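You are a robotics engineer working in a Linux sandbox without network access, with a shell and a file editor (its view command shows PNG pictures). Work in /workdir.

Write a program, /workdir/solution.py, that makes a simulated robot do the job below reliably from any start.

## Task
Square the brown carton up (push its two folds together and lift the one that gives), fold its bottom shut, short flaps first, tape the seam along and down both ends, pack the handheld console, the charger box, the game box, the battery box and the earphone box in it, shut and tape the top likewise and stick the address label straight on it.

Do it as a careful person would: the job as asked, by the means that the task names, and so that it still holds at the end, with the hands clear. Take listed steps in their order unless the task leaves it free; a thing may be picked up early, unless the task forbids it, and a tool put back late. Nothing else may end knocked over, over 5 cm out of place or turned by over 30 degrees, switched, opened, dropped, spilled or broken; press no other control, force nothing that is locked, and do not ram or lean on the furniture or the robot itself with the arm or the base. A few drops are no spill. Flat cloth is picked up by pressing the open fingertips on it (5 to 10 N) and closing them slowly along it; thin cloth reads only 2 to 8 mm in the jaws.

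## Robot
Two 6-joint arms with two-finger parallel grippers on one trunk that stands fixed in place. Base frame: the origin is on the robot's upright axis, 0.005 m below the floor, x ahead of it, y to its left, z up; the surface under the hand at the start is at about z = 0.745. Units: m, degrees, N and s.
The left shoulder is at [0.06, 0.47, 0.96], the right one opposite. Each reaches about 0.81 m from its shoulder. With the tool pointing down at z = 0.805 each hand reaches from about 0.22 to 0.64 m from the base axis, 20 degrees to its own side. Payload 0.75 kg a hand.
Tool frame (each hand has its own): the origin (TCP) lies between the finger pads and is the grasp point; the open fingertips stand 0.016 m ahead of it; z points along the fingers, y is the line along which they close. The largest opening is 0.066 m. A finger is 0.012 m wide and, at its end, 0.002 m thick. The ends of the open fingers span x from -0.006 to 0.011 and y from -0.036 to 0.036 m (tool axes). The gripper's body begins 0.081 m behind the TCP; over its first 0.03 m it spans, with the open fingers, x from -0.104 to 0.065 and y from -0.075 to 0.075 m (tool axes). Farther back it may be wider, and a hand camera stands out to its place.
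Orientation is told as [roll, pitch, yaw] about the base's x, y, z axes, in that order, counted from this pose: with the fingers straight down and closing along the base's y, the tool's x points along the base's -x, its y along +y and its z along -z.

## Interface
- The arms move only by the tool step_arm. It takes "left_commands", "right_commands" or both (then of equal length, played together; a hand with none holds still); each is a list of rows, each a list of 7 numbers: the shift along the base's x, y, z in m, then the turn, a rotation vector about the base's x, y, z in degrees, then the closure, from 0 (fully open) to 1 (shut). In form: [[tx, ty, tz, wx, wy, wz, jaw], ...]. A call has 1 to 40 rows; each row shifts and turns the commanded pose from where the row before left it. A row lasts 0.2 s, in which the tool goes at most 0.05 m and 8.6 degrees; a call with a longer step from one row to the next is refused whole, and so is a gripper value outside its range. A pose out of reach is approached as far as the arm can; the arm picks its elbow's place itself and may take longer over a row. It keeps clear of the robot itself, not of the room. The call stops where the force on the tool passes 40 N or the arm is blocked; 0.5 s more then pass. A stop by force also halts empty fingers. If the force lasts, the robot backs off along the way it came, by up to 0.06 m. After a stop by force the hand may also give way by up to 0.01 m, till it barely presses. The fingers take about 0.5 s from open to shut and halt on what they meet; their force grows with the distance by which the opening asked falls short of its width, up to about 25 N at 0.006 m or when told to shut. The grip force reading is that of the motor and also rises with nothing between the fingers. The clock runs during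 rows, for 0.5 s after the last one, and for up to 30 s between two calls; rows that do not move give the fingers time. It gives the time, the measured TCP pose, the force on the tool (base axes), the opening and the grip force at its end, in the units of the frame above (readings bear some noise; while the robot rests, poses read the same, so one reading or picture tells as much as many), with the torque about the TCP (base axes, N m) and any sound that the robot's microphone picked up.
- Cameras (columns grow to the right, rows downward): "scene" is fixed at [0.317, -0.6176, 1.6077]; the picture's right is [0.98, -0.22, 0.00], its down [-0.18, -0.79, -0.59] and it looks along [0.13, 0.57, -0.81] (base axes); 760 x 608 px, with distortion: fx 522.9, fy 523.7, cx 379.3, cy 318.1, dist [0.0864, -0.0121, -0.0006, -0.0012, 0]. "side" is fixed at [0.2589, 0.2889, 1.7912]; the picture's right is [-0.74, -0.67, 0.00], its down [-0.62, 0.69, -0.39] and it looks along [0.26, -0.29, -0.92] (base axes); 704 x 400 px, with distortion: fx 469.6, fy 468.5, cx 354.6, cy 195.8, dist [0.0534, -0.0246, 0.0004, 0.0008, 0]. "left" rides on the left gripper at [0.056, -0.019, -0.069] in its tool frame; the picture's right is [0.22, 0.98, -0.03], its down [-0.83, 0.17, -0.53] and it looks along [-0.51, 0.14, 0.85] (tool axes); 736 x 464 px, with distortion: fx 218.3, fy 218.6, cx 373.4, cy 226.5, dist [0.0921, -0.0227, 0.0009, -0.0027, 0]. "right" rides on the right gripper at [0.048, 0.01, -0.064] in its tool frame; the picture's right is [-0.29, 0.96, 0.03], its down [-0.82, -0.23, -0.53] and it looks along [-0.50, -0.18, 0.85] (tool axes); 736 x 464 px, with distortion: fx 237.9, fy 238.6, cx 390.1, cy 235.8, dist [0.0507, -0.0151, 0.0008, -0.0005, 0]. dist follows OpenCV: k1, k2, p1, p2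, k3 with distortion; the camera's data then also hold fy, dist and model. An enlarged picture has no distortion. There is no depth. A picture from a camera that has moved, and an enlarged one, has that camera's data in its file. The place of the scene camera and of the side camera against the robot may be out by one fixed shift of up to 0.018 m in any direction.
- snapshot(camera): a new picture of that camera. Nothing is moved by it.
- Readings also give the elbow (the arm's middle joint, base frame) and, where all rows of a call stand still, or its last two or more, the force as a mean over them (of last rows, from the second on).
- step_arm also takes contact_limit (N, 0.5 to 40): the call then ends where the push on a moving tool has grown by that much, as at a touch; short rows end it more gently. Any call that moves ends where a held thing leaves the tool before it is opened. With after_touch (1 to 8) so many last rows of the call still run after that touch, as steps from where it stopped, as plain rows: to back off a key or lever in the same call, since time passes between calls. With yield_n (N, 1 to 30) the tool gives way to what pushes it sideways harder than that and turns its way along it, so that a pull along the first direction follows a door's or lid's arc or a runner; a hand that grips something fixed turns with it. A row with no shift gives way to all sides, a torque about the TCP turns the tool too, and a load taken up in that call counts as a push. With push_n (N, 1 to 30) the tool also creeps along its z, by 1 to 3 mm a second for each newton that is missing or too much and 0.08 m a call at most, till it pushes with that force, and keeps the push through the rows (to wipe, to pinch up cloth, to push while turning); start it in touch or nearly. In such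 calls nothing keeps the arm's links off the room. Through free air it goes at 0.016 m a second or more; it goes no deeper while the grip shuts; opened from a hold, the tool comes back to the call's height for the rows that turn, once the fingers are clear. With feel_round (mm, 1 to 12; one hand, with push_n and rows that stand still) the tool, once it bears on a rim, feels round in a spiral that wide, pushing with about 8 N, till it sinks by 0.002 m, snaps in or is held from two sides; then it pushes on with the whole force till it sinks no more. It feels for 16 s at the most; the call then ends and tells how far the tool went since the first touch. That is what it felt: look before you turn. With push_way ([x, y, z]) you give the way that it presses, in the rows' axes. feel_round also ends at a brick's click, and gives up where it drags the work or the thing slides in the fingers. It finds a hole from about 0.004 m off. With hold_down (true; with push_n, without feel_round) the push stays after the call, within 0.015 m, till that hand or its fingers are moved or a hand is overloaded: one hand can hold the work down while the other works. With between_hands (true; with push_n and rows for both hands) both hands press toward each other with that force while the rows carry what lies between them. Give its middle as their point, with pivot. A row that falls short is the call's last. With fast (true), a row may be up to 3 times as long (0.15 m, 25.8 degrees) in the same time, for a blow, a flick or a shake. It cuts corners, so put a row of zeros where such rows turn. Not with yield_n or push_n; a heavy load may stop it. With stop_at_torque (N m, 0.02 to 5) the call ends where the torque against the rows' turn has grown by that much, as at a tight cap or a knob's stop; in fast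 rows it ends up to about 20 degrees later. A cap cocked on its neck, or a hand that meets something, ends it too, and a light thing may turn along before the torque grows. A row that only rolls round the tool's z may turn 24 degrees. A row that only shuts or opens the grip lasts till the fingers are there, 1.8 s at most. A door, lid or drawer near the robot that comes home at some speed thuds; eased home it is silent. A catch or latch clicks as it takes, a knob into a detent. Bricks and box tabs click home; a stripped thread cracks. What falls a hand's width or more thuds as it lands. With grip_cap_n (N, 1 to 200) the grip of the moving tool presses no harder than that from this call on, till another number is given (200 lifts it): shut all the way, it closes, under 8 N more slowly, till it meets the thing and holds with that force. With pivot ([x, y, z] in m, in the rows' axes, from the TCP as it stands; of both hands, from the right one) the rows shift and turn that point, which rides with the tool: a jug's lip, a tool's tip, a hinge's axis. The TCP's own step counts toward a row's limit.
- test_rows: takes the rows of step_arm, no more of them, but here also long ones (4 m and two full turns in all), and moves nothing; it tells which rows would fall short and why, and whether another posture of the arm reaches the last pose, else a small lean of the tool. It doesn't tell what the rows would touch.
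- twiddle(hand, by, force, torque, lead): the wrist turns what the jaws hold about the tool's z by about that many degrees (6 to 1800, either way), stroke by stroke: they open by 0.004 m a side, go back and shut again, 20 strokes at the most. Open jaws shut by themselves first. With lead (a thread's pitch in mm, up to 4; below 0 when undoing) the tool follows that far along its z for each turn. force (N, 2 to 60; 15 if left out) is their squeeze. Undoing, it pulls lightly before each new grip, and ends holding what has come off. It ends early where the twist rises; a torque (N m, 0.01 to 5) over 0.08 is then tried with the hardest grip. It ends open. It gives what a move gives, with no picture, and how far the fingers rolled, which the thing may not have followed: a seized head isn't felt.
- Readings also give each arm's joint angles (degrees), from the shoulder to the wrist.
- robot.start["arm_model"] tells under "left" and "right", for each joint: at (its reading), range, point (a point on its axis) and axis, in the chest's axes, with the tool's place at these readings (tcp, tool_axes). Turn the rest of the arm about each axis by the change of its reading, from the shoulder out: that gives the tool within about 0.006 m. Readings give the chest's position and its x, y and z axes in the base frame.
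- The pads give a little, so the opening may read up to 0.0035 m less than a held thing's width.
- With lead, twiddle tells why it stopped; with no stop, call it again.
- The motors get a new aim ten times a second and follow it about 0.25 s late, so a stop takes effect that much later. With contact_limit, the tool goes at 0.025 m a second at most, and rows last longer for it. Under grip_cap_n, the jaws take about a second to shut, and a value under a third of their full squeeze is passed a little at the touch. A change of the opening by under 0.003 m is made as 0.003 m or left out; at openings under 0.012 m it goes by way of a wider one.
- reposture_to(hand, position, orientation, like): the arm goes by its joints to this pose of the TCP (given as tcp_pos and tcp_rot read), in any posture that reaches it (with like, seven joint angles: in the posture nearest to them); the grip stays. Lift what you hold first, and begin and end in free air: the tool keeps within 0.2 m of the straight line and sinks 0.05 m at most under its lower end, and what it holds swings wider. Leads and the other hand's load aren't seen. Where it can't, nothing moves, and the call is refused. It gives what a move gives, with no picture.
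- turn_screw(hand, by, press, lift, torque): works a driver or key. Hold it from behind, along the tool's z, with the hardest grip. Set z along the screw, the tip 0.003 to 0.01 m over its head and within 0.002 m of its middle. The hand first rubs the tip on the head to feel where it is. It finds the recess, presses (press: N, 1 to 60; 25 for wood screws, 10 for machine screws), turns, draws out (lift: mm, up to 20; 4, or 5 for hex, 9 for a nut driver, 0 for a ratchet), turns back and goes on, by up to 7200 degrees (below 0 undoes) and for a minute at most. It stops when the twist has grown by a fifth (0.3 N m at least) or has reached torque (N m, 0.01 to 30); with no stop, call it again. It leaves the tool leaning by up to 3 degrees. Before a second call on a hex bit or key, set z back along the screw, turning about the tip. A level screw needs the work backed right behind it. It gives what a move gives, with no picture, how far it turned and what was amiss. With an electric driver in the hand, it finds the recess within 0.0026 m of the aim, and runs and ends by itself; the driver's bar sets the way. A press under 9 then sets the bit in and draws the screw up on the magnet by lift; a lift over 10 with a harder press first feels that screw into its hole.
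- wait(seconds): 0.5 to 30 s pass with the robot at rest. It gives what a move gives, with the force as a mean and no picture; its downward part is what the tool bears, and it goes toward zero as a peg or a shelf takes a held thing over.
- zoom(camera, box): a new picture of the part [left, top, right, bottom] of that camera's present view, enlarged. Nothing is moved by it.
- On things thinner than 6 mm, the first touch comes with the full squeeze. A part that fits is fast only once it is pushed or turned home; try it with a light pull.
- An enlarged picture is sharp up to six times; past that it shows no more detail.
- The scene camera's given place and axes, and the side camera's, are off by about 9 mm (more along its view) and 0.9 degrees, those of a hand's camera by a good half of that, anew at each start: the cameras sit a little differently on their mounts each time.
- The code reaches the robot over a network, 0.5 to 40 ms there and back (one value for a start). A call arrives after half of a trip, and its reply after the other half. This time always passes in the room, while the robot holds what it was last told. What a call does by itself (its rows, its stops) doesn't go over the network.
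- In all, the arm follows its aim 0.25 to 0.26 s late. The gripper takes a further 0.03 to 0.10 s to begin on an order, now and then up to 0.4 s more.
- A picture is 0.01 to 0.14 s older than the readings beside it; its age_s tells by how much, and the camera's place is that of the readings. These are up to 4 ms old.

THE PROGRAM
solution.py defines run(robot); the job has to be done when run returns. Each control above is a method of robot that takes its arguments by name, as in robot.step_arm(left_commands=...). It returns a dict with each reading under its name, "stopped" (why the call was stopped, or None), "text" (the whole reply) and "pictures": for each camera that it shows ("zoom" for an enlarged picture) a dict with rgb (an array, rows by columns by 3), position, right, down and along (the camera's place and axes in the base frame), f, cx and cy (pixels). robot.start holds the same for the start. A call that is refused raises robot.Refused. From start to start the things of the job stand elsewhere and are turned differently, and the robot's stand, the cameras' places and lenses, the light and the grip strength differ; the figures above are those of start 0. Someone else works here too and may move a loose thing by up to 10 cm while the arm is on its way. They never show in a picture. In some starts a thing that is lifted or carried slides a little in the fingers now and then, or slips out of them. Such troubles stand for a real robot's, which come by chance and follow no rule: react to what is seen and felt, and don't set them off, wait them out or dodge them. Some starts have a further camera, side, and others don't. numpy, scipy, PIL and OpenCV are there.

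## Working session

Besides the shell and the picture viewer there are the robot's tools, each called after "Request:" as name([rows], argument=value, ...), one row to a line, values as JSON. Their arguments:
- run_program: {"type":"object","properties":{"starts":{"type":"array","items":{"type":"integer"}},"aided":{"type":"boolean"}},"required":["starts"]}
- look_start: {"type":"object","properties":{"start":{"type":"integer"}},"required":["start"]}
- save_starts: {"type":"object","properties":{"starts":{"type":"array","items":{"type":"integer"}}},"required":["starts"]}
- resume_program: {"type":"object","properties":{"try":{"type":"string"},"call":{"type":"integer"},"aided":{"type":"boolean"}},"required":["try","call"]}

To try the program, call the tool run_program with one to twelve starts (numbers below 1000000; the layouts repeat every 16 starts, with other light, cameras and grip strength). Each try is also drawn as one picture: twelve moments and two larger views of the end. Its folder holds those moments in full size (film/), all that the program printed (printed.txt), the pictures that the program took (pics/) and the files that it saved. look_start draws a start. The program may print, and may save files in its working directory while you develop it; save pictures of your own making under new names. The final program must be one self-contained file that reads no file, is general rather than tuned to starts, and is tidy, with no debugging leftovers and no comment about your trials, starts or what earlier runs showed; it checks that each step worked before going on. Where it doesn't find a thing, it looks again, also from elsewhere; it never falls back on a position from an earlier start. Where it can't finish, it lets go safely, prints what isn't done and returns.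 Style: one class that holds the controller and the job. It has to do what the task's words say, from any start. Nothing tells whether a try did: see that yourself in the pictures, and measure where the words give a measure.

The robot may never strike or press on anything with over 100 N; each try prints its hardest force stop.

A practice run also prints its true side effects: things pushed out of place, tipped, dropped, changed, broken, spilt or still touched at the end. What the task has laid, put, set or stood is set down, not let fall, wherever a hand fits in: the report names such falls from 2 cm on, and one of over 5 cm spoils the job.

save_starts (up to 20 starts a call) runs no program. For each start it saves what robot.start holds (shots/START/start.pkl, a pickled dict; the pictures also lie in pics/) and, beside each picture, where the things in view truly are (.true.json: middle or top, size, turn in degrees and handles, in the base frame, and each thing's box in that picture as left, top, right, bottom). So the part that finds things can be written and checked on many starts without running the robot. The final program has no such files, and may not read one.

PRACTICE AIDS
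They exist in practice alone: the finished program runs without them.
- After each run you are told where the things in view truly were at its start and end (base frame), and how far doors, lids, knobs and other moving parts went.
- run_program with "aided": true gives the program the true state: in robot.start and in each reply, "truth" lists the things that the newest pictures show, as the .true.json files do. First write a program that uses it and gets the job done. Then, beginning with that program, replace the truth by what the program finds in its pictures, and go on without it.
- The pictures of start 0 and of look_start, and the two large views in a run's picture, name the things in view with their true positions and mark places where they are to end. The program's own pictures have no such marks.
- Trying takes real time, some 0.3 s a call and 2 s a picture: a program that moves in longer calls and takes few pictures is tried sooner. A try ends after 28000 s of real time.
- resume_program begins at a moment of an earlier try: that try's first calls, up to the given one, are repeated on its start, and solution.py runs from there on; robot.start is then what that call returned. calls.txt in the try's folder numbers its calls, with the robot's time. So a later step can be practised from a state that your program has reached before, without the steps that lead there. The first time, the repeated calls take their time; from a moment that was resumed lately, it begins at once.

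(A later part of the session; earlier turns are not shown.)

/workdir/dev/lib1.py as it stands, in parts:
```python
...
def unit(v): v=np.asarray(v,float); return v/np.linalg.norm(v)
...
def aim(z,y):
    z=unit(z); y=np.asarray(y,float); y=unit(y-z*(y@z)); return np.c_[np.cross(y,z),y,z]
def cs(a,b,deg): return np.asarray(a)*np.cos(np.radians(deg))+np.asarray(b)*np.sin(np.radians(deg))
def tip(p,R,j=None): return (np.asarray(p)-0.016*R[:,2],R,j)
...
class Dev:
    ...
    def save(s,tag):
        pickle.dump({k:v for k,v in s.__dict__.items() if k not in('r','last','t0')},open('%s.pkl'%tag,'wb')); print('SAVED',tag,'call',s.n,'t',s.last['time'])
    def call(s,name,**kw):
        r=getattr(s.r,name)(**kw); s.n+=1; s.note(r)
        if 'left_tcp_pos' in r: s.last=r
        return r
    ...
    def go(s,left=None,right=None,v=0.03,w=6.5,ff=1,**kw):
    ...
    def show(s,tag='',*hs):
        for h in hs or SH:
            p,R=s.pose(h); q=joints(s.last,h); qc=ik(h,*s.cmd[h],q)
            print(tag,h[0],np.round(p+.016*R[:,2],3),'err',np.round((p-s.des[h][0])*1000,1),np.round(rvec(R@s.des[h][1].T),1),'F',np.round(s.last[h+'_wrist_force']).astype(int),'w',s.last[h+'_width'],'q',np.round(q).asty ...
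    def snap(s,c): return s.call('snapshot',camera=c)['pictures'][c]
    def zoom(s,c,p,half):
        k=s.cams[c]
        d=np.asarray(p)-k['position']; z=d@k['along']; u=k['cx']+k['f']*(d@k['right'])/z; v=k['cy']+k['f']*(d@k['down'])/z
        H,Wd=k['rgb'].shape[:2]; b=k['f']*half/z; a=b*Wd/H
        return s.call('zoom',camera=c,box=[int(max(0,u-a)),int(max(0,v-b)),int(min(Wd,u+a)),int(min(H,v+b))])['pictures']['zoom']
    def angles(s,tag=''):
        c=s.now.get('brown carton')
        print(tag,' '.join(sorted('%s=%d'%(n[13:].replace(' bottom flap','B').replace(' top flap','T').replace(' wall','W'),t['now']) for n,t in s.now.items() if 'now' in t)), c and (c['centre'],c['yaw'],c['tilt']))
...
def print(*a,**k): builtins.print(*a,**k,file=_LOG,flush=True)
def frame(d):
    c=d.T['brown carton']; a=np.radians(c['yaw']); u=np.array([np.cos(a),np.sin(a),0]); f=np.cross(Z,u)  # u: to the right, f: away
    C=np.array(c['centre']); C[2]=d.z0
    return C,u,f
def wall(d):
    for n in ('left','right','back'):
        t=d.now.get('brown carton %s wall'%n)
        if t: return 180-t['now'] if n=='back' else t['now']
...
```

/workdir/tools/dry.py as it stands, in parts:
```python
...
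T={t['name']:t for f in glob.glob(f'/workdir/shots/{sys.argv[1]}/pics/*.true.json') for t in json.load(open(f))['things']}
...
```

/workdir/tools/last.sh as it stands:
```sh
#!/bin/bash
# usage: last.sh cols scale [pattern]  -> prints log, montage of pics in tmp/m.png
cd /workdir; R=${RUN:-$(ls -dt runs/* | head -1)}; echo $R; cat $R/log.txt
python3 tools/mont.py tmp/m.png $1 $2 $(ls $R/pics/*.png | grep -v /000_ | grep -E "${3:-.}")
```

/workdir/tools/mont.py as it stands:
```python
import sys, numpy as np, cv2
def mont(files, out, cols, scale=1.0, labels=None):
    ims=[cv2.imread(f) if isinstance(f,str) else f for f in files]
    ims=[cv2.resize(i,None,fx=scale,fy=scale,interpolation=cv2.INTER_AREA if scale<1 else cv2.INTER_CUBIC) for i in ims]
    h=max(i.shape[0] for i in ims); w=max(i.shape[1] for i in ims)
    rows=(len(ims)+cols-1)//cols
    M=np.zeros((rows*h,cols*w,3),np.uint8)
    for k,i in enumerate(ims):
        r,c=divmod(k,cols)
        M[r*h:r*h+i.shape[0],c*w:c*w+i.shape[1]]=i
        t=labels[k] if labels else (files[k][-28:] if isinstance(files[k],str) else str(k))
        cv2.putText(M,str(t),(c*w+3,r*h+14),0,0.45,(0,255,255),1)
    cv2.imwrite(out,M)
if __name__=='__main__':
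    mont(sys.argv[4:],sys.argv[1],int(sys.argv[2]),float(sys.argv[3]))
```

Request:
resume_program(try="010_start9", call=13, aided=true)

```text
start 9: the program ran to its end; ended at 28 s after 8 calls; force stops 0; side effects: pk carton is still touched; pk carton back is still touched; pk carton left is still touched; picture: runs/011_start9/film.png
truly, at the start (base frame, m): brown carton middle [0.445, 0.083, 0.742], turned -89.0 degrees; handheld console middle [0.365, 0.463, 0.758], turned -125.0 degrees; brown carton inside top [0.4, 0.082, 0.819], turned -89.0 degrees; charger box middle [0.446, 0.345, 0.766], turned 147.0 degrees; game box middle [0.476, 0.452, 0.758], turned -5.0 degrees; battery box middle [0.55, 0.344, 0.759], turned -125.0 degrees; earphone box middle [0.582, 0.459, 0.762], turned -120.0 degrees; address label middle [0.39, -0.376, 0.823], turned -91.0 degrees; brown carton back bottom flap middle [0.359, -0.069, 0.751], turned to 0.0 degrees (shut 90.0, open 0.0); brown carton right bottom flap middle [0.363, -0.104, 0.744], turned to -0.0 degrees (shut 90.0, open 0.0); brown carton back wall middle [0.448, -0.067, 0.751], turned to 178.0 degrees (shut 90.0, open 0.0); brown carton front bottom flap middle [0.356, 0.081, 0.742], turned to 0.0 degrees (shut 90.0, open 0.0); brown carton right wall middle [0.448, -0.102, 0.744], turned to 2.0 degrees (shut 90.0, open 0.0); brown carton left bottom flap middle [0.359, 0.116, 0.748], turned to 0.0 degrees (shut 90.0, open 0.0); brown carton left wall middle [0.444, 0.118, 0.748], turned to 2.0 degrees (shut 90.0, open 0.0); brown carton back top flap middle [0.536, -0.065, 0.751], turned to 0.0 degrees (shut 90.0, open 0.0)
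truly, at the end (base frame, m): brown carton middle [0.447, 0.125, 0.742], turned -88.0 degrees; handheld console middle [0.365, 0.463, 0.758], turned -125.0 degrees; brown carton inside top [0.403, 0.124, 0.819], turned -88.0 degrees; charger box middle [0.446, 0.345, 0.766], turned 147.0 degrees; game box middle [0.476, 0.452, 0.758], turned -5.0 degrees; battery box middle [0.55, 0.344, 0.759], turned -125.0 degrees; earphone box middle [0.582, 0.459, 0.762], turned -120.0 degrees; address label middle [0.39, -0.376, 0.823], turned -91.0 degrees; brown carton left wall middle [0.446, 0.16, 0.752], turned to 4.9 degrees (shut 90.0, open 0.0); brown carton right wall middle [0.452, -0.06, 0.748], turned to 4.9 degrees (shut 90.0, open 0.0); brown carton left top flap middle [0.531, 0.162, 0.752], turned to 0.0 degrees (shut 90.0, open 0.0); brown carton right top flap middle [0.537, -0.058, 0.748], turned to 0.1 degrees (shut 90.0, open 0.0); brown carton back wall middle [0.451, -0.025, 0.759], turned to 175.1 degrees (shut 90.0, open 0.0); red tape gun middle [0.45, -0.258, 0.777], turned -1.0 degrees; brown carton left bottom flap middle [0.361, 0.158, 0.753], turned to 0.0 degrees (shut 90.0, open 0.0); brown carton right bottom flap middle [0.367, -0.062, 0.749], turned to -0.0 degrees (shut 90.0, open 0.0)
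truly, parts that move: brown carton back bottom flap turns from 90 (shut) to 0 (open) degrees: 0 at the start, 0 to 0 on the way, 0 at the end; brown carton right bottom flap turns from 90 (shut) to 0 (open) degrees: -0 at the start, -0 to -0 on the way, -0 at the end; brown carton back wall turns from 90 (shut) to 0 (open) degrees: 178 at the start, 175.1 to 178 on the way, 175.1 at the end; brown carton front bottom flap turns from 90 (shut) to 0 (open) degrees: 0 at the start, 0 to 0 on the way, 0 at the end; brown carton right wall turns from 90 (shut) to 0 (open) degrees: 2 at the start, 2 to 4.9 on the way, 4.9 at the end; brown carton left bottom flap turns from 90 (shut) to 0 (open) degrees: 0 at the start, 0 to 0 on the way, 0 at the end; brown carton left wall turns from 90 (shut) to 0 (open) degrees: 2 at the start, 2 to 4.9 on the way, 4.9 at the end; brown carton back top flap turns from 90 (shut) to 0 (open) degrees: 0 at the start, 0 to 0 on the way, 0 at the end
```

```bash
cd /workdir; tools/last.sh 3 0.85 2>/dev/null | cut -c1-170
```

```text
runs/011_start9
 l [0.45  0.236 0.743] err [ 2.5 -1.2  1.8] [ 0.2 -0.2  1.6] F [-6 21  6] w 0.066 q [-26  36 100 -16  39  73] dq [ 3.  -0.9  0.9  1.6 -0.1 -1.2]
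 r [ 0.456 -0.142  0.744] err [1.8 5.2 1.6] [ 0.2 -0.5 -1.9] F [ -5 -24   4] w 0.066 q [ 42  51  68  -7  66 -44] dq [-3.1 -0.5  1.2 -1.3  0.5  1.4]
12 -8 0.006 2.3 0 [-2.6, 25.1, 0.9] [-1.9, -24.7, -2.8]
12 -8 0.012 2.6 0 [-3.0, 25.5, -2.1] [1.1, -23.3, -4.7]
12 -8 0.016 4.8 0 [-3.4, 29.3, -2.7] [3.9, -25.2, -4.3]
SAVED a call 20 t 27.5
```

```bash
cd /workdir
cat > dev/e4.py <<'EOF'
def run(robot):
    d=Dev(robot,'011_start9/a')
    C,u,f=frame(d); L=C-0.117*u+.002*Z; H=C+0.11*u
    for ang,F in ((8,24),(12,16),(20,12),(30,9),(45,8),(60,8),(75,8),(90,8)):
        c=H+.15*cs(u,Z,ang); dg=unit(c-L); sh=u*.11*(1-np.cos(np.radians(ang)))
        RL=aim(cs(-Z,u,max(12,ang-42)),f); RR=aim(cs(-Z,-u,-8),-f)
        d.go(left=tip(L+sh+.003*Z*ang/90,RL)+(F*dg,),right=tip(c+sh+.007*u-.006*Z,RR)+(-F*dg,),v=.008); print(ang,wall(d),d.T['brown carton']['tilt'],d.last['left_wrist_force'],d.last['right_wrist_force'])
        if ang in (45,90): d.zoom('scene',H+.05*Z,0.25); d.show()
    d.save('a')
    d.snap('left'); d.snap('right')
    for k in range(3):
        d.go(right=(d.des['right'][0]+0.03*u,None,None,0),left=(None,None,None,0),v=0.01); d.angles()
    d.call('wait',seconds=5); d.angles()
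    d.zoom('scene',H,0.25)
EOF
cat dev/lib1.py dev/e4.py > solution.py; python3 tools/dry.py 9 011_start9/a 2>&1 | tail -4
```

```text
dry ok, 12 s
```

Request:
resume_program(try="011_start9", call=20, aided=true)

```text
start 9: the program ran to its end; ended at 46 s after 17 calls; force stops 0; side effects: none; picture: runs/012_start9/film.png
truly, at the start (base frame, m): brown carton middle [0.445, 0.083, 0.742], turned -89.0 degrees; handheld console middle [0.365, 0.463, 0.758], turned -125.0 degrees; brown carton inside top [0.4, 0.082, 0.819], turned -89.0 degrees; charger box middle [0.446, 0.345, 0.766], turned 147.0 degrees; game box middle [0.476, 0.452, 0.758], turned -5.0 degrees; battery box middle [0.55, 0.344, 0.759], turned -125.0 degrees; earphone box middle [0.582, 0.459, 0.762], turned -120.0 degrees; address label middle [0.39, -0.376, 0.823], turned -91.0 degrees; brown carton back bottom flap middle [0.359, -0.069, 0.751], turned to 0.0 degrees (shut 90.0, open 0.0); brown carton right bottom flap middle [0.363, -0.104, 0.744], turned to -0.0 degrees (shut 90.0, open 0.0); brown carton back wall middle [0.448, -0.067, 0.751], turned to 178.0 degrees (shut 90.0, open 0.0); brown carton front bottom flap middle [0.356, 0.081, 0.742], turned to 0.0 degrees (shut 90.0, open 0.0); brown carton right wall middle [0.448, -0.102, 0.744], turned to 2.0 degrees (shut 90.0, open 0.0); brown carton left bottom flap middle [0.359, 0.116, 0.748], turned to 0.0 degrees (shut 90.0, open 0.0); brown carton left wall middle [0.444, 0.118, 0.748], turned to 2.0 degrees (shut 90.0, open 0.0); brown carton back top flap middle [0.536, -0.065, 0.751], turned to 0.0 degrees (shut 90.0, open 0.0)
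truly, at the end (base frame, m): brown carton middle [0.453, 0.012, 0.742], turned -88.0 degrees; handheld console middle [0.365, 0.463, 0.758], turned -125.0 degrees; brown carton inside top [0.409, 0.011, 0.819], turned -88.0 degrees; charger box middle [0.446, 0.345, 0.766], turned 147.0 degrees; game box middle [0.476, 0.452, 0.758], turned -5.0 degrees; battery box middle [0.55, 0.344, 0.759], turned -125.0 degrees; earphone box middle [0.582, 0.459, 0.762], turned -120.0 degrees; address label middle [0.39, -0.376, 0.823], turned -91.0 degrees; brown carton left wall middle [0.451, 0.066, 0.794], turned to 40.1 degrees (shut 90.0, open 0.0); brown carton back wall middle [0.458, -0.102, 0.842], turned to 139.9 degrees (shut 90.0, open 0.0); brown carton right wall middle [0.461, -0.156, 0.791], turned to 40.1 degrees (shut 90.0, open 0.0); brown carton left top flap middle [0.536, 0.07, 0.794], turned to 0.0 degrees (shut 90.0, open 0.0); brown carton left bottom flap middle [0.366, 0.063, 0.794], turned to 0.0 degrees (shut 90.0, open 0.0); brown carton back bottom flap middle [0.37, -0.106, 0.842], turned to 0.0 degrees (shut 90.0, open 0.0); brown carton back top flap middle [0.547, -0.098, 0.842], turned to 0.0 degrees (shut 90.0, open 0.0); red tape gun middle [0.45, -0.258, 0.777], turned -1.0 degrees
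truly, parts that move: brown carton back bottom flap turns from 90 (shut) to 0 (open) degrees: 0 at the start, 0 to 0 on the way, 0 at the end; brown carton right bottom flap turns from 90 (shut) to 0 (open) degrees: -0 at the start, -0 to -0 on the way, -0 at the end; brown carton back wall turns from 90 (shut) to 0 (open) degrees: 178 at the start, 78.7 to 178 on the way, 139.9 at the end; brown carton front bottom flap turns from 90 (shut) to 0 (open) degrees: 0 at the start, 0 to 0 on the way, 0 at the end; brown carton right wall turns from 90 (shut) to 0 (open) degrees: 2 at the start, 2 to 101.3 on the way, 40.1 at the end; brown carton left bottom flap turns from 90 (shut) to 0 (open) degrees: 0 at the start, 0 to 0 on the way, 0 at the end; brown carton left wall turns from 90 (shut) to 0 (open) degrees: 2 at the start, 2 to 101.3 on the way, 40.1 at the end; brown carton back top flap turns from 90 (shut) to 0 (open) degrees: 0 at the start, 0 to 0 on the way, 0 at the end
```

```bash
cd /workdir; tools/last.sh 3 0.6 2>/dev/null | cut -c1-170
```

```text
runs/012_start9
8 7.5 0 [8.1, 15.7, -5.5] [-9.1, -32.3, 4.6]
12 9.3 0 [-1.9, 15.7, -2.6] [10.8, -4.7, -4.6]
20 11.2 2 [-7.3, 14.0, 0.5] [0.1, -11.4, -4.3]
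30 11.2 6 [-8.2, 14.8, 0.3] [-0.4, -10.8, -3.2]
45 43.1 1 [-7.9, 13.3, 0.5] [0.0, -7.3, -0.5]
 l [0.446 0.21  0.747] err [2.3 0.  3.4] [-0.1 -0.3  1.1] F [-8 13  0] w 0.066 q [-29  36  98 -16  40  69] dq [ 1.3 -0.9  1.  -0.  -0.3  0. ]
 r [ 0.458 -0.131  0.839] err [ 2.4 -0.6 -0.7] [-0.1 -0.2 -0.8] F [ 0 -7  0] w 0.066 q [ 43  45  61  -6  80 -47] dq [-1.5  0.5  1.5 -0.4 -0.8  0.7]
60 61.9 2 [-5.4, 9.9, 1.6] [-3.5, -9.6, 1.4]
75 81.3 3 [1.6, 3.4, 2.6] [-7.9, -12.7, 5.0]
90 101.3 5 [-1.0, 2.2, 0.9] [-9.3, -11.8, 1.2]
 l [0.448 0.126 0.754] err [ 1.3 -6.2  8.8] [-0.5 -0.9  0.2] F [-1  2  1] w 0.066 q [-26  43 102 -82  42 131] dq [ 0.1 -1.1  0.3 -0.1 -0.6  0.1]
 r [ 0.452 -0.094  0.885] err [-2.8  7.8  0.6] [ 0.6 -0.4  0.4] F [ -9 -12   1] w 0.066 q [ 46  48  46  -6  91 -46] dq [-0.6 -2.   1.7 -0.1 -1.5  0. ]
SAVED a call 30 t 37.3
 backT=0 backW=96 leftB=0 leftT=0 leftW=83 rightB=0 rightT=0 rightW=83 ([0.45, 0.013, 0.748], -88.0, 3)
 backT=0 backW=110 leftB=0 leftT=0 leftW=69 rightB=0 rightT=0 rightW=69 ([0.452, 0.013, 0.748], -87.0, 2)
 backB=0 backT=0 backW=139 leftB=0 leftT=0 leftW=40 rightW=40 ([0.453, 0.012, 0.742], -88.0, 0)
 backB=0 backT=0 backW=139 leftB=0 leftT=0 leftW=40 rightW=40 ([0.453, 0.012, 0.742], -88.0, 0)
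```

View /workdir/tmp/m.png

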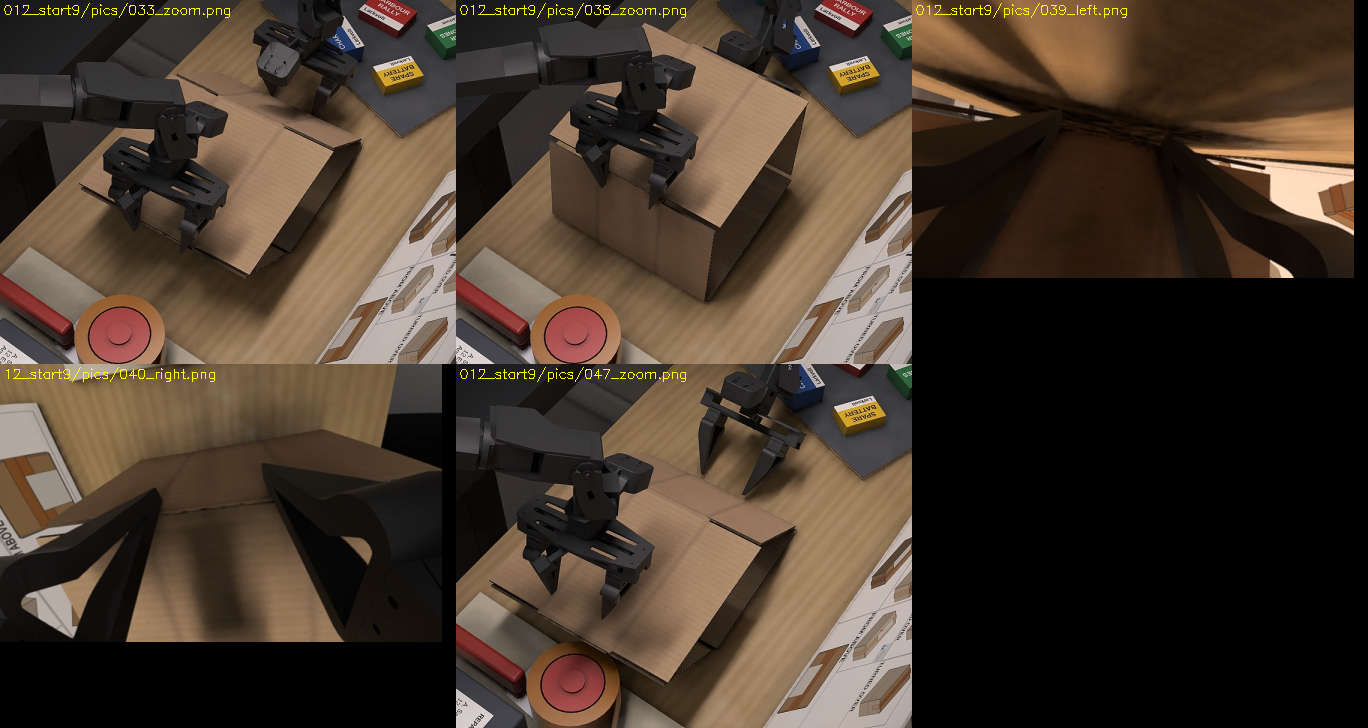

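```bash
cd /workdir && cat dev/lib1.py && ls dev tools runs
```

```text
import numpy as np, json, time, pickle, cv2
from scipy.spatial.transform import Rotation as Rot
np.set_printoptions(precision=4, suppress=True, linewidth=200)
DOWN=np.diag([-1.,1,-1]); X,Y,Z=np.eye(3)
def unit(v): v=np.asarray(v,float); return v/np.linalg.norm(v)
def rot(ax,deg): return Rot.from_rotvec(unit(ax)*np.radians(deg)).as_matrix()
def rvec(R): return np.degrees(Rot.from_matrix(R).as_rotvec())
def rmat(v): return Rot.from_rotvec(np.radians(v)).as_matrix()
def aim(z,y):
    z=unit(z); y=np.asarray(y,float); y=unit(y-z*(y@z)); return np.c_[np.cross(y,z),y,z]
def cs(a,b,deg): return np.asarray(a)*np.cos(np.radians(deg))+np.asarray(b)*np.sin(np.radians(deg))
def tip(p,R,j=None): return (np.asarray(p)-0.016*R[:,2],R,j)
exec(open('/workdir/dev/kin.py').read())
FR=np.array([.15,.95,.42,.18,.2,.27])
GIVE=np.array([.35,.216,.25,.65,.4,3])
def sag(q):
    h='right'; p,R,e,w=fk(h,q,True); A=Rz(q[0])@Ry(q[1]+q[2]); c=w+.09*R[:,2]; t=lambda r,a:np.cross(r,-Z)@a
    return np.array([0,2*t(c-SH[h],A[:,1])+2.5*t(e-SH[h],A[:,1]),1.5*t(c-e,A[:,1]),3*t(c-w,A[:,2]),1.5*t(c-w,A@Rz(q[3])@Y),0])
class Dev:
    def __init__(s,robot,resume=None):
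        s.r=robot; s.last=robot.start; s.t0=time.time(); s.F={h:np.zeros(3) for h in SH}
        if resume:
            s.__dict__.update(pickle.load(open('/workdir/runs/%s.pkl'%resume,'rb')))
        else:
            s.cmd={}; s.des={}; s.jaw={}; s.T={}; s.fs={}; s.bias={}; s.q={}; s.n=0; s.cams=dict(robot.start['pictures']); s.cam0={h:s.pose(h) for h in SH}
            for h in SH:
                s.jaw[h]=0.; s.sync(h); s.bias[h]=np.zeros(6)
                p,R=fk(h,s.q[h]-sag(s.q[h])); s.cmd[h]=(p,DOWN)
        s.note(robot.start)
    def save(s,tag):
        pickle.dump({k:v for k,v in s.__dict__.items() if k not in('r','last','t0')},open('%s.pkl'%tag,'wb')); print('SAVED',tag,'call',s.n,'t',s.last['time'])
    def call(s,name,**kw):
        r=getattr(s.r,name)(**kw); s.n+=1; s.note(r)
        if 'left_tcp_pos' in r: s.last=r
        return r
    def sync(s,h):
        s.F[h]=np.zeros(3); s.cmd[h]=s.des[h]=s.pose(h); s.q[h]=joints(s.last,h); s.fs[h]=np.clip(sag(s.q[h])/FR,-1,1)
    def note(s,r):
        for t in r.get('truth') or []: s.T[t['name']]=t
        s.now={t['name']:t for t in r.get('truth') or []}
    def pose(s,h):
        return np.array(s.last[h+'_tcp_pos']),Rot.from_euler('xyz',s.last[h+'_tcp_rot'],degrees=True).as_matrix()@DOWN
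    def anchor(s,h):
        p,R=s.pose(h); q=joints(s.last,h); q2=ik(h,p,R,q); q=q if q2 is None else q2
        pa,Ra=fk(h,q-sag(q)+FR*s.fs[h]); s.bias[h]=np.r_[s.cmd[h][0]-pa,rvec(s.cmd[h][1]@Ra.T)]; s.q[h]=q
    def settle(s,*hs,n=1):
        for i in range(n):
            for h in hs: s.anchor(h)
            s.go(**{h:[(None,None)]*2 for h in hs})
    def go(s,left=None,right=None,v=0.03,w=6.5,ff=1,**kw):
        W={h:(x if isinstance(x,list) else [x]) for h,x in (('left',left),('right',right)) if x is not None}
        n=max(len(x) for x in W.values()); rows={h:[] for h in W}
        for i in range(n):
            seg={};k=1
            for h,x in W.items():
                p,R,j,F=(tuple(x[i])+(None,)*3)[:4] if i<len(x) else (None,)*4
                F0=s.F[h]; s.F[h]=F0 if F is None else F*np.ones(3)
                p0,R0=s.des[h]; p=p0 if p is None else np.array(p,float); R=R0 if R is None else R
                if j is not None: s.jaw[h]=j
                seg[h]=(p0,R0,p-p0,rvec(R@R0.T),F0); s.des[h]=(p,R); k=max(k,int(np.linalg.norm(s.F[h]-F0)/4))
                k=max(k,int(np.ceil(max(np.linalg.norm(seg[h][2])/v,np.linalg.norm(seg[h][3])/w)-1e-9)))
            for a in range(1,k+1):
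                st={}
                for h in W:
                    p0,R0,dp,dr,F0=seg[h]; p,R=p0+dp*a/k,rmat(dr*a/k)@R0; q=ik(h,p,R,s.q[h])
                    if q is None or (q<LO).any() or (q>HI).any(): raise RuntimeError('unreachable %s %s %s'%(h,p,q))
                    if ff: s.fs[h]=np.clip(s.fs[h]+(q-s.q[h])/.08,-1,1)
                    s.q[h]=q
                    F=F0+(s.F[h]-F0)*a/k; p,R=fk(h,q-sag(q)+FR*s.fs[h]+(GIVE*(jac(h,q)[:3].T@F) if F.any() else 0)); p=p+s.bias[h][:3]; R=rmat(s.bias[h][3:])@R
                    st[h]=np.r_[p-s.cmd[h][0],rvec(R@s.cmd[h][1].T)]; s.cmd[h]=(p,R)
                m=int(max(1,*[np.ceil(max(np.linalg.norm(x[:3])/.0499,np.linalg.norm(x[3:])/8.55)) for x in st.values()]))
                for h in W: rows[h]+=[list(map(float,st[h]/m))+[float(s.jaw[h])]]*m
        N=len(next(iter(rows.values())))
        for a in range(0,N,40):
            s.call('step_arm',**{h+'_commands':rows[h][a:a+40] for h in W},**kw)
            extra=[l for l in s.last['text'].split('\n') if not l.startswith(('time','left_','right_','chest','left joints','right joints','stops so'))]
            if extra: print('  !!',extra)
            if s.last['stopped']:
                for h in W: s.sync(h)
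                return False
        return True
    def show(s,tag='',*hs):
        for h in hs or SH:
            p,R=s.pose(h); q=joints(s.last,h); qc=ik(h,*s.cmd[h],q)
            print(tag,h[0],np.round(p+.016*R[:,2],3),'err',np.round((p-s.des[h][0])*1000,1),np.round(rvec(R@s.des[h][1].T),1),'F',np.round(s.last[h+'_wrist_force']).astype(int),'w',s.last[h+'_width'],'q',np.round(q).astype(int),'dq',None if qc is None else np.round(q-qc-sag(q),1))
    def snap(s,c): return s.call('snapshot',camera=c)['pictures'][c]
    def zoom(s,c,p,half):
        k=s.cams[c]
        d=np.asarray(p)-k['position']; z=d@k['along']; u=k['cx']+k['f']*(d@k['right'])/z; v=k['cy']+k['f']*(d@k['down'])/z
        H,Wd=k['rgb'].shape[:2]; b=k['f']*half/z; a=b*Wd/H
        return s.call('zoom',camera=c,box=[int(max(0,u-a)),int(max(0,v-b)),int(min(Wd,u+a)),int(min(H,v+b))])['pictures']['zoom']
    def angles(s,tag=''):
        c=s.now.get('brown carton')
        print(tag,' '.join(sorted('%s=%d'%(n[13:].replace(' bottom flap','B').replace(' top flap','T').replace(' wall','W'),t['now']) for n,t in s.now.items() if 'now' in t)), c and (c['centre'],c['yaw'],c['tilt']))
import builtins
_LOG=open('log.txt','w')
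def print(*a,**k): builtins.print(*a,**k,file=_LOG,flush=True)
def frame(d):
    c=d.T['brown carton']; a=np.radians(c['yaw']); u=np.array([np.cos(a),np.sin(a),0]); f=np.cross(Z,u)  # u: to the right, f: away
    C=np.array(c['centre']); C[2]=d.z0
    return C,u,f
def wall(d):
    for n in ('left','right','back'):
        t=d.now.get('brown carton %s wall'%n)
        if t: return 180-t['now'] if n=='back' else t['now']
def campose(d,h,eye,target,up=Z):
    k=d.cams[h]; p0=d.cam0[h]
    Rc=p0[1].T@np.c_[k['right'],k['down'],k['along']]; pc=p0[1].T@(k['position']-p0[0])
    a=unit(np.asarray(target)-eye); A=aim(a,np.cross(up,a)); B=aim(Rc[:,2],Y); R=A@B.T
    return (np.asarray(eye)-R@pc,R)
def hzoom(d,h,P,half):
    k=d.cams[h]; p0=d.cam0[h]; p,R=d.pose(h); Rc=R@p0[1].T@np.c_[k['right'],k['down'],k['along']]; pc=p+R@p0[1].T@(k['position']-p0[0])
    c=Rc.T@(P-pc); u=k['cx']+k['f']*c[0]/c[2]; v=k['cy']+k['f']*c[1]/c[2]; b=k['f']*half/c[2]; a=b*1.58
    return d.call('zoom',camera=h,box=[int(max(0,u-a)),int(max(0,v-b)),int(min(736,u+a)),int(min(464,v+b))])['pictures']['zoom']
dev:
e1.py
e2.py
e3.py
e4.py
e5.py
kin.py
lib0.py
lib1.py

runs:
002_start0
003_start9
004_start8
004_start9
005_start9
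006_start9
007_start9
008_start9
009_start9
010_start9
011_start9
012_start9

tools:
base.py
dry.py
last.sh
mont.py
```

```bash
cd /workdir && cat dev/kin.py tools/dry.py tools/last.sh tools/mont.py tools/base.py
```

```text
SH={'left':np.array([.06,.47,.96]),'right':np.array([.06,-.47,.96])}
SG={'left':np.array([-1,1,1,-1,1,-1.]),'right':np.ones(6)}
LO=np.array([-175,-104,2,-175,-105,-175.]); HI=np.array([175,70,178,175,126,175.])
def Rz(a): c,s=np.cos(np.radians(a)),np.sin(np.radians(a)); return np.array([[c,-s,0],[s,c,0],[0,0,1]])
def Ry(a): c,s=np.cos(np.radians(a)),np.sin(np.radians(a)); return np.array([[c,0,s],[0,1,0],[-s,0,c]])
def fk(h,q,full=False):
    A=Rz(q[0])@Ry(q[1]); e=SH[h]+A@[.06,0,.3]; B=A@Ry(q[2]); w=e+.3*B[:,2]; R=B@Rz(q[3])@Ry(q[4])@Rz(q[5])
    return (w+.1997*R[:,2],R,e,w) if full else (w+.1997*R[:,2],R)
def ik(h,p,R,near=None):
    w=p-.1997*R[:,2]-SH[h]; r=np.hypot(w[0],w[1]); D=np.linalg.norm(w); a=np.hypot(.06,.3); o=np.degrees(np.arctan2(.06,.3))
    c=(D*D-a*a-.09)/(2*a*.3)
    if c>1: return None
    b=np.arccos(c); q0=np.degrees(np.arctan2(w[1],w[0])); q1=np.degrees(np.arctan2(r,w[2])-np.arctan2(.3*np.sin(b),a+.3*np.cos(b)))-o; q2=np.degrees(b)+o
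    M=(Rz(q0)@Ry(q1+q2)).T@R
    q4=np.degrees(np.arccos(np.clip(M[2,2],-1,1))); q3=np.degrees(np.arctan2(M[1,2],M[0,2])); q5=np.degrees(np.arctan2(M[2,1],-M[2,0]))
    A=np.array([q0,q1,q2,q3,q4,q5]); wrap=lambda x:(x+180)%360-180
    B=np.array([q0,q1,q2,wrap(q3+180),-q4,wrap(q5+180)])
    if near is None: return A
    return min((A,B),key=lambda x:np.abs(x-near).sum())
def joints(r,h): return np.array(r[h+'_joint angles'])[[0,1,3,4,5,6]]*SG[h]
def jac(h,q):
    p,R=fk(h,q); J=np.zeros((6,6))
    for i in range(6):
        dq=np.array(q,float); dq[i]+=1e-3; p2,R2=fk(h,dq); J[:3,i]=(p2-p)/np.radians(1e-3); J[3:,i]=rvec(R2@R.T)/1e-3
    return J
"""kinematic dry run of solution.py: dry.py start [resume pkl]"""
import sys,os,glob,runpy
exec(open('/workdir/tools/base.py').read())
st=pickle.load(open(f'/workdir/shots/{sys.argv[1]}/start.pkl','rb'))
T={t['name']:t for f in glob.glob(f'/workdir/shots/{sys.argv[1]}/pics/*.true.json') for t in json.load(open(f))['things']}
class R:
    class Refused(Exception): pass
    def __init__(s):
        s.P={h:(np.array(st[h+'_tcp_pos']),DOWN) for h in SH}; s.q={h:joints(st,h) for h in SH}; s.t=0; s.w={h:.066 for h in SH}
        if len(sys.argv)>2:
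            D=pickle.load(open('/workdir/runs/%s.pkl'%sys.argv[2],'rb')); s.P=dict(D['cmd']); s.q=dict(D['q']); T.update(D['T'])
        s.start=s.out()
    def out(s):
        r=dict(st); r['truth']=list(T.values()); r['time']=s.t; r['pictures']=dict(st['pictures'],zoom=st['pictures']['scene'])
        for h in SH:
            p,R=s.P[h]; q=ik(h,p,R,s.q[h]); s.q[h]=s.q[h] if q is None else q
            r[h+'_tcp_pos']=list(p); r[h+'_tcp_rot']=list(Rot.from_matrix(R@DOWN).as_euler('xyz',degrees=True)); r[h+'_joint angles']=list(np.insert(s.q[h]*SG[h],2,0)); r[h+'_width']=s.w[h]
        return r
    def step_arm(s,**k):
        for h in SH:
            rows=k.get(h+'_commands') or []
            for x in rows: s.P[h]=(s.P[h][0]+x[:3],rmat(x[3:6])@s.P[h][1]); s.w[h]=.066*(1-x[6])
            if rows: n=len(rows)
        s.t+=.2*n+.5; return s.out()
    def __getattr__(s,n): return lambda **k:s.out()
os.chdir('/workdir/tmp'); r=R(); runpy.run_path('/workdir/solution.py')['run'](r); print('dry ok, %.0f s'%r.t)
#!/bin/bash
# usage: last.sh cols scale [pattern]  -> prints log, montage of pics in tmp/m.png
cd /workdir; R=${RUN:-$(ls -dt runs/* | head -1)}; echo $R; cat $R/log.txt
python3 tools/mont.py tmp/m.png $1 $2 $(ls $R/pics/*.png | grep -v /000_ | grep -E "${3:-.}")
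import sys, numpy as np, cv2
def mont(files, out, cols, scale=1.0, labels=None):
    ims=[cv2.imread(f) if isinstance(f,str) else f for f in files]
    ims=[cv2.resize(i,None,fx=scale,fy=scale,interpolation=cv2.INTER_AREA if scale<1 else cv2.INTER_CUBIC) for i in ims]
    h=max(i.shape[0] for i in ims); w=max(i.shape[1] for i in ims)
    rows=(len(ims)+cols-1)//cols
    M=np.zeros((rows*h,cols*w,3),np.uint8)
    for k,i in enumerate(ims):
        r,c=divmod(k,cols)
        M[r*h:r*h+i.shape[0],c*w:c*w+i.shape[1]]=i
        t=labels[k] if labels else (files[k][-28:] if isinstance(files[k],str) else str(k))
        cv2.putText(M,str(t),(c*w+3,r*h+14),0,0.45,(0,255,255),1)
    cv2.imwrite(out,M)
if __name__=='__main__':
    mont(sys.argv[4:],sys.argv[1],int(sys.argv[2]),float(sys.argv[3]))
import re
src=open('/workdir/dev/lib0.py').read().split('import builtins')[0]
exec(src); exec(open('/workdir/dev/kin.py').read())
import sys; sys.path.insert(0,'/workdir/tools')
from mont import mont
from scipy.optimize import least_squares
class Cam:
    def __init__(s,k):
        s.p=np.array(k['position'],float); s.R=Rot.from_matrix(np.c_[k['right'],k['down'],k['along']]).as_matrix(); s.f=np.array([k['f'],k.get('fy',k['f'])]); s.c=np.array([k['cx'],k['cy']]); s.d=np.array(k.get('dist',[0]*5),float); s.rgb=k.get('rgb')
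    def proj(s,P,dx=None):
        p,R=(s.p,s.R) if dx is None else (s.p+dx[:3]*1e-3,rmat(dx[3:6])@s.R)
        c=(np.asarray(P)-p)@R; z=np.maximum(c[...,2],1e-3); x,y=c[...,0]/z,c[...,1]/z; r=np.minimum(x*x+y*y,3.5); k1,k2,p1,p2,_=s.d; g=1+k1*r+k2*r*r
        return np.stack([x*g+2*p1*x*y*(r<3.5)+p2*(r+2*x*x)*(r<3.5),y*g+p1*(r+2*y*y)*(r<3.5)+2*p2*x*y*(r<3.5)],-1)*s.f+s.c
    def ray(s,uv):
        K=np.array([[s.f[0],0,s.c[0]],[0,s.f[1],s.c[1]],[0,0,1]]); n=cv2.undistortPoints(np.array(uv,float).reshape(-1,1,2),K,s.d).reshape(-1,2)
        return np.c_[n,np.ones(len(n))]@s.R.T
    def onz(s,uv,z):
        r=s.ray(uv); return s.p+r*((z-s.p[2])/r[:,2:3])
def load(f):
    k=json.load(open(f[:-4]+'.json')); k['rgb']=cv2.imread(f)[...,::-1].copy(); return Cam(k)
def rect(c,yaw,a,b,z):
    u=Rz(yaw)@X; f=Rz(yaw)@Y; c=np.r_[c[:2],z]; P=[c+i*a/2*u+j*b/2*f for i,j in((-1,-1),(1,-1),(1,1),(-1,1))]; return [(P[i],P[(i+1)%4]) for i in range(4)]
def truth_segs(T):
    S=[]
    for n,t in T.items():
        if n=='brown carton':
            u=Rz(t['yaw'])@X; f=np.cross(Z,u); c=np.array(t['centre'])+.075*u; S+=rect(c,t['yaw'],.364,.251,c[2]+.008); c[2]+=.01
            for g in(-1,1):
                for e in(-.003,.003): S.append((c+(e-.035)*u+g*.05*f,c+(e-.035)*u+g*.125*f))
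        elif 'foot_top_z' in t and 'gun' not in n and ('box' in n or 'board' in n or 'label' in n or 'handheld' in n) and t['centre'][1]>-.55: S+=rect(t['centre'],t['yaw'],*t['size'][:2],t['foot_top_z'][1])
    return S
def draw(im,cam,S,col,dx=None):
    for a,b in S:
        P=np.linspace(a,b,12)
        if ((P-cam.p)@cam.R[:,2]).min()<.02: continue
        cv2.polylines(im,[np.int32(np.clip(cam.proj(P,dx),-3000,3000)*8)],False,col,1,cv2.LINE_AA,3)
```

```bash
cd /workdir && cat dev/e4.py; echo -------; cat dev/e5.py; ls runs/012_start9 runs/012_start9/pics runs/012_start9/film; cat runs/012_start9/log.txt
```

```text
def run(robot):
    d=Dev(robot,'011_start9/a')
    C,u,f=frame(d); L=C-0.117*u+.002*Z; H=C+0.11*u
    for ang,F in ((8,24),(12,16),(20,12),(30,9),(45,8),(60,8),(75,8),(90,8)):
        c=H+.15*cs(u,Z,ang); dg=unit(c-L); sh=u*.11*(1-np.cos(np.radians(ang)))
        RL=aim(cs(-Z,u,max(12,ang-42)),f); RR=aim(cs(-Z,-u,-8),-f)
        d.go(left=tip(L+sh+.003*Z*ang/90,RL)+(F*dg,),right=tip(c+sh+.007*u-.006*Z,RR)+(-F*dg,),v=.008); print(ang,wall(d),d.T['brown carton']['tilt'],d.last['left_wrist_force'],d.last['right_wrist_force'])
        if ang in (45,90): d.zoom('scene',H+.05*Z,0.25); d.show()
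    d.save('a')
    d.snap('left'); d.snap('right')
    for k in range(3):
        d.go(right=(d.des['right'][0]+0.03*u,None,None,0),left=(None,None,None,0),v=0.01); d.angles()
    d.call('wait',seconds=5); d.angles()
    d.zoom('scene',H,0.25)
-------
def run(robot):
    d=Dev(robot); d.z0=d.T['brown carton']['foot_top_z'][0]
    C,u,f=frame(d); RL=aim(cs(-Z,u,10),f); RR=aim(cs(-Z,-u,10),-f)
    G=np.array([.45,-.258,.79])
    d.go(right=campose(d,'right',G+[.13,-.01,.2],G+[.13,-.01,0],up=-Y)); d.settle('right'); d.snap('right'); hzoom(d,'right',G+[.13,-.01,0],.05)
    d.go(right=campose(d,'right',G+[0,-.01,.25],G+[0,-.01,0],up=-Y)); d.settle('right'); hzoom(d,'right',G+[0,-.01,0],.13)
    d.go(left=tip(C-0.05*u+0.15*Z,RL),right=tip(C+0.19*u+0.15*Z,RR))
    d.go(left=tip(C-0.05*u+0.05*Z,RL),right=tip(C+0.19*u+0.05*Z,RR)); d.settle('left','right')
    d.go(left=tip(C-0.05*u+0.008*Z,RL),right=tip(C+0.19*u+0.008*Z,RR),v=.015)
    d.go(left=tip(C-0.09*u+0.008*Z,RL),right=tip(C+0.15*u+0.008*Z,RR),v=.01); d.angles('drag')
    d.go(left=tip(C-0.09*u+0.04*Z,RL),right=tip(C+0.15*u+0.04*Z,RR),v=.02)
    d.save('a')
    C,u,f=frame(d); Lf=C-0.11*u; H=C+0.11*u; Rf=C+0.26*u
    L=campose(d,'left',Lf-.14*f-.02*u+.032*Z,Lf-.05*f+.032*Z); R=campose(d,'right',Rf-.16*f+.01*u+.035*Z,Rf-.05*f-.03*u+.035*Z)
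    d.go(left=[(L[0]+.08*Z,L[1]),L],right=[(R[0]+.08*Z,R[1]),R]); d.settle('left','right'); d.show()
    hzoom(d,'left',Lf-.06*f+.005*Z,.02); hzoom(d,'right',Rf-.06*f+.005*Z,.025); d.snap('left'); d.snap('right')
runs/012_start9:
a.pkl
calls.txt
film
film.png
log.txt
pics
printed.txt
solution.py

runs/012_start9/film:
00_18s.png
01_25s.png
02_25s.png
03_31s.png
04_31s.png
05_36s.png
06_36s.png
07_41s.png
08_41s.png
09_46s.png
10_46s.png
11_46s.png

runs/012_start9/pics:
033_zoom.json
033_zoom.png
038_zoom.json
038_zoom.png
039_left.json
039_left.png
040_right.json
040_right.png
047_zoom.json
047_zoom.png
8 7.5 0 [8.1, 15.7, -5.5] [-9.1, -32.3, 4.6]
12 9.3 0 [-1.9, 15.7, -2.6] [10.8, -4.7, -4.6]
20 11.2 2 [-7.3, 14.0, 0.5] [0.1, -11.4, -4.3]
30 11.2 6 [-8.2, 14.8, 0.3] [-0.4, -10.8, -3.2]
45 43.1 1 [-7.9, 13.3, 0.5] [0.0, -7.3, -0.5]
 l [0.446 0.21  0.747] err [2.3 0.  3.4] [-0.1 -0.3  1.1] F [-8 13  0] w 0.066 q [-29  36  98 -16  40  69] dq [ 1.3 -0.9  1.  -0.  -0.3  0. ]
 r [ 0.458 -0.131  0.839] err [ 2.4 -0.6 -0.7] [-0.1 -0.2 -0.8] F [ 0 -7  0] w 0.066 q [ 43  45  61  -6  80 -47] dq [-1.5  0.5  1.5 -0.4 -0.8  0.7]
60 61.9 2 [-5.4, 9.9, 1.6] [-3.5, -9.6, 1.4]
75 81.3 3 [1.6, 3.4, 2.6] [-7.9, -12.7, 5.0]
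90 101.3 5 [-1.0, 2.2, 0.9] [-9.3, -11.8, 1.2]
 l [0.448 0.126 0.754] err [ 1.3 -6.2  8.8] [-0.5 -0.9  0.2] F [-1  2  1] w 0.066 q [-26  43 102 -82  42 131] dq [ 0.1 -1.1  0.3 -0.1 -0.6  0.1]
 r [ 0.452 -0.094  0.885] err [-2.8  7.8  0.6] [ 0.6 -0.4  0.4] F [ -9 -12   1] w 0.066 q [ 46  48  46  -6  91 -46] dq [-0.6 -2.   1.7 -0.1 -1.5  0. ]
SAVED a call 30 t 37.3
 backT=0 backW=96 leftB=0 leftT=0 leftW=83 rightB=0 rightT=0 rightW=83 ([0.45, 0.013, 0.748], -88.0, 3)
 backT=0 backW=110 leftB=0 leftT=0 leftW=69 rightB=0 rightT=0 rightW=69 ([0.452, 0.013, 0.748], -87.0, 2)
 backB=0 backT=0 backW=139 leftB=0 leftT=0 leftW=40 rightW=40 ([0.453, 0.012, 0.742], -88.0, 0)
 backB=0 backT=0 backW=139 leftB=0 leftT=0 leftW=40 rightW=40 ([0.453, 0.012, 0.742], -88.0, 0)
```

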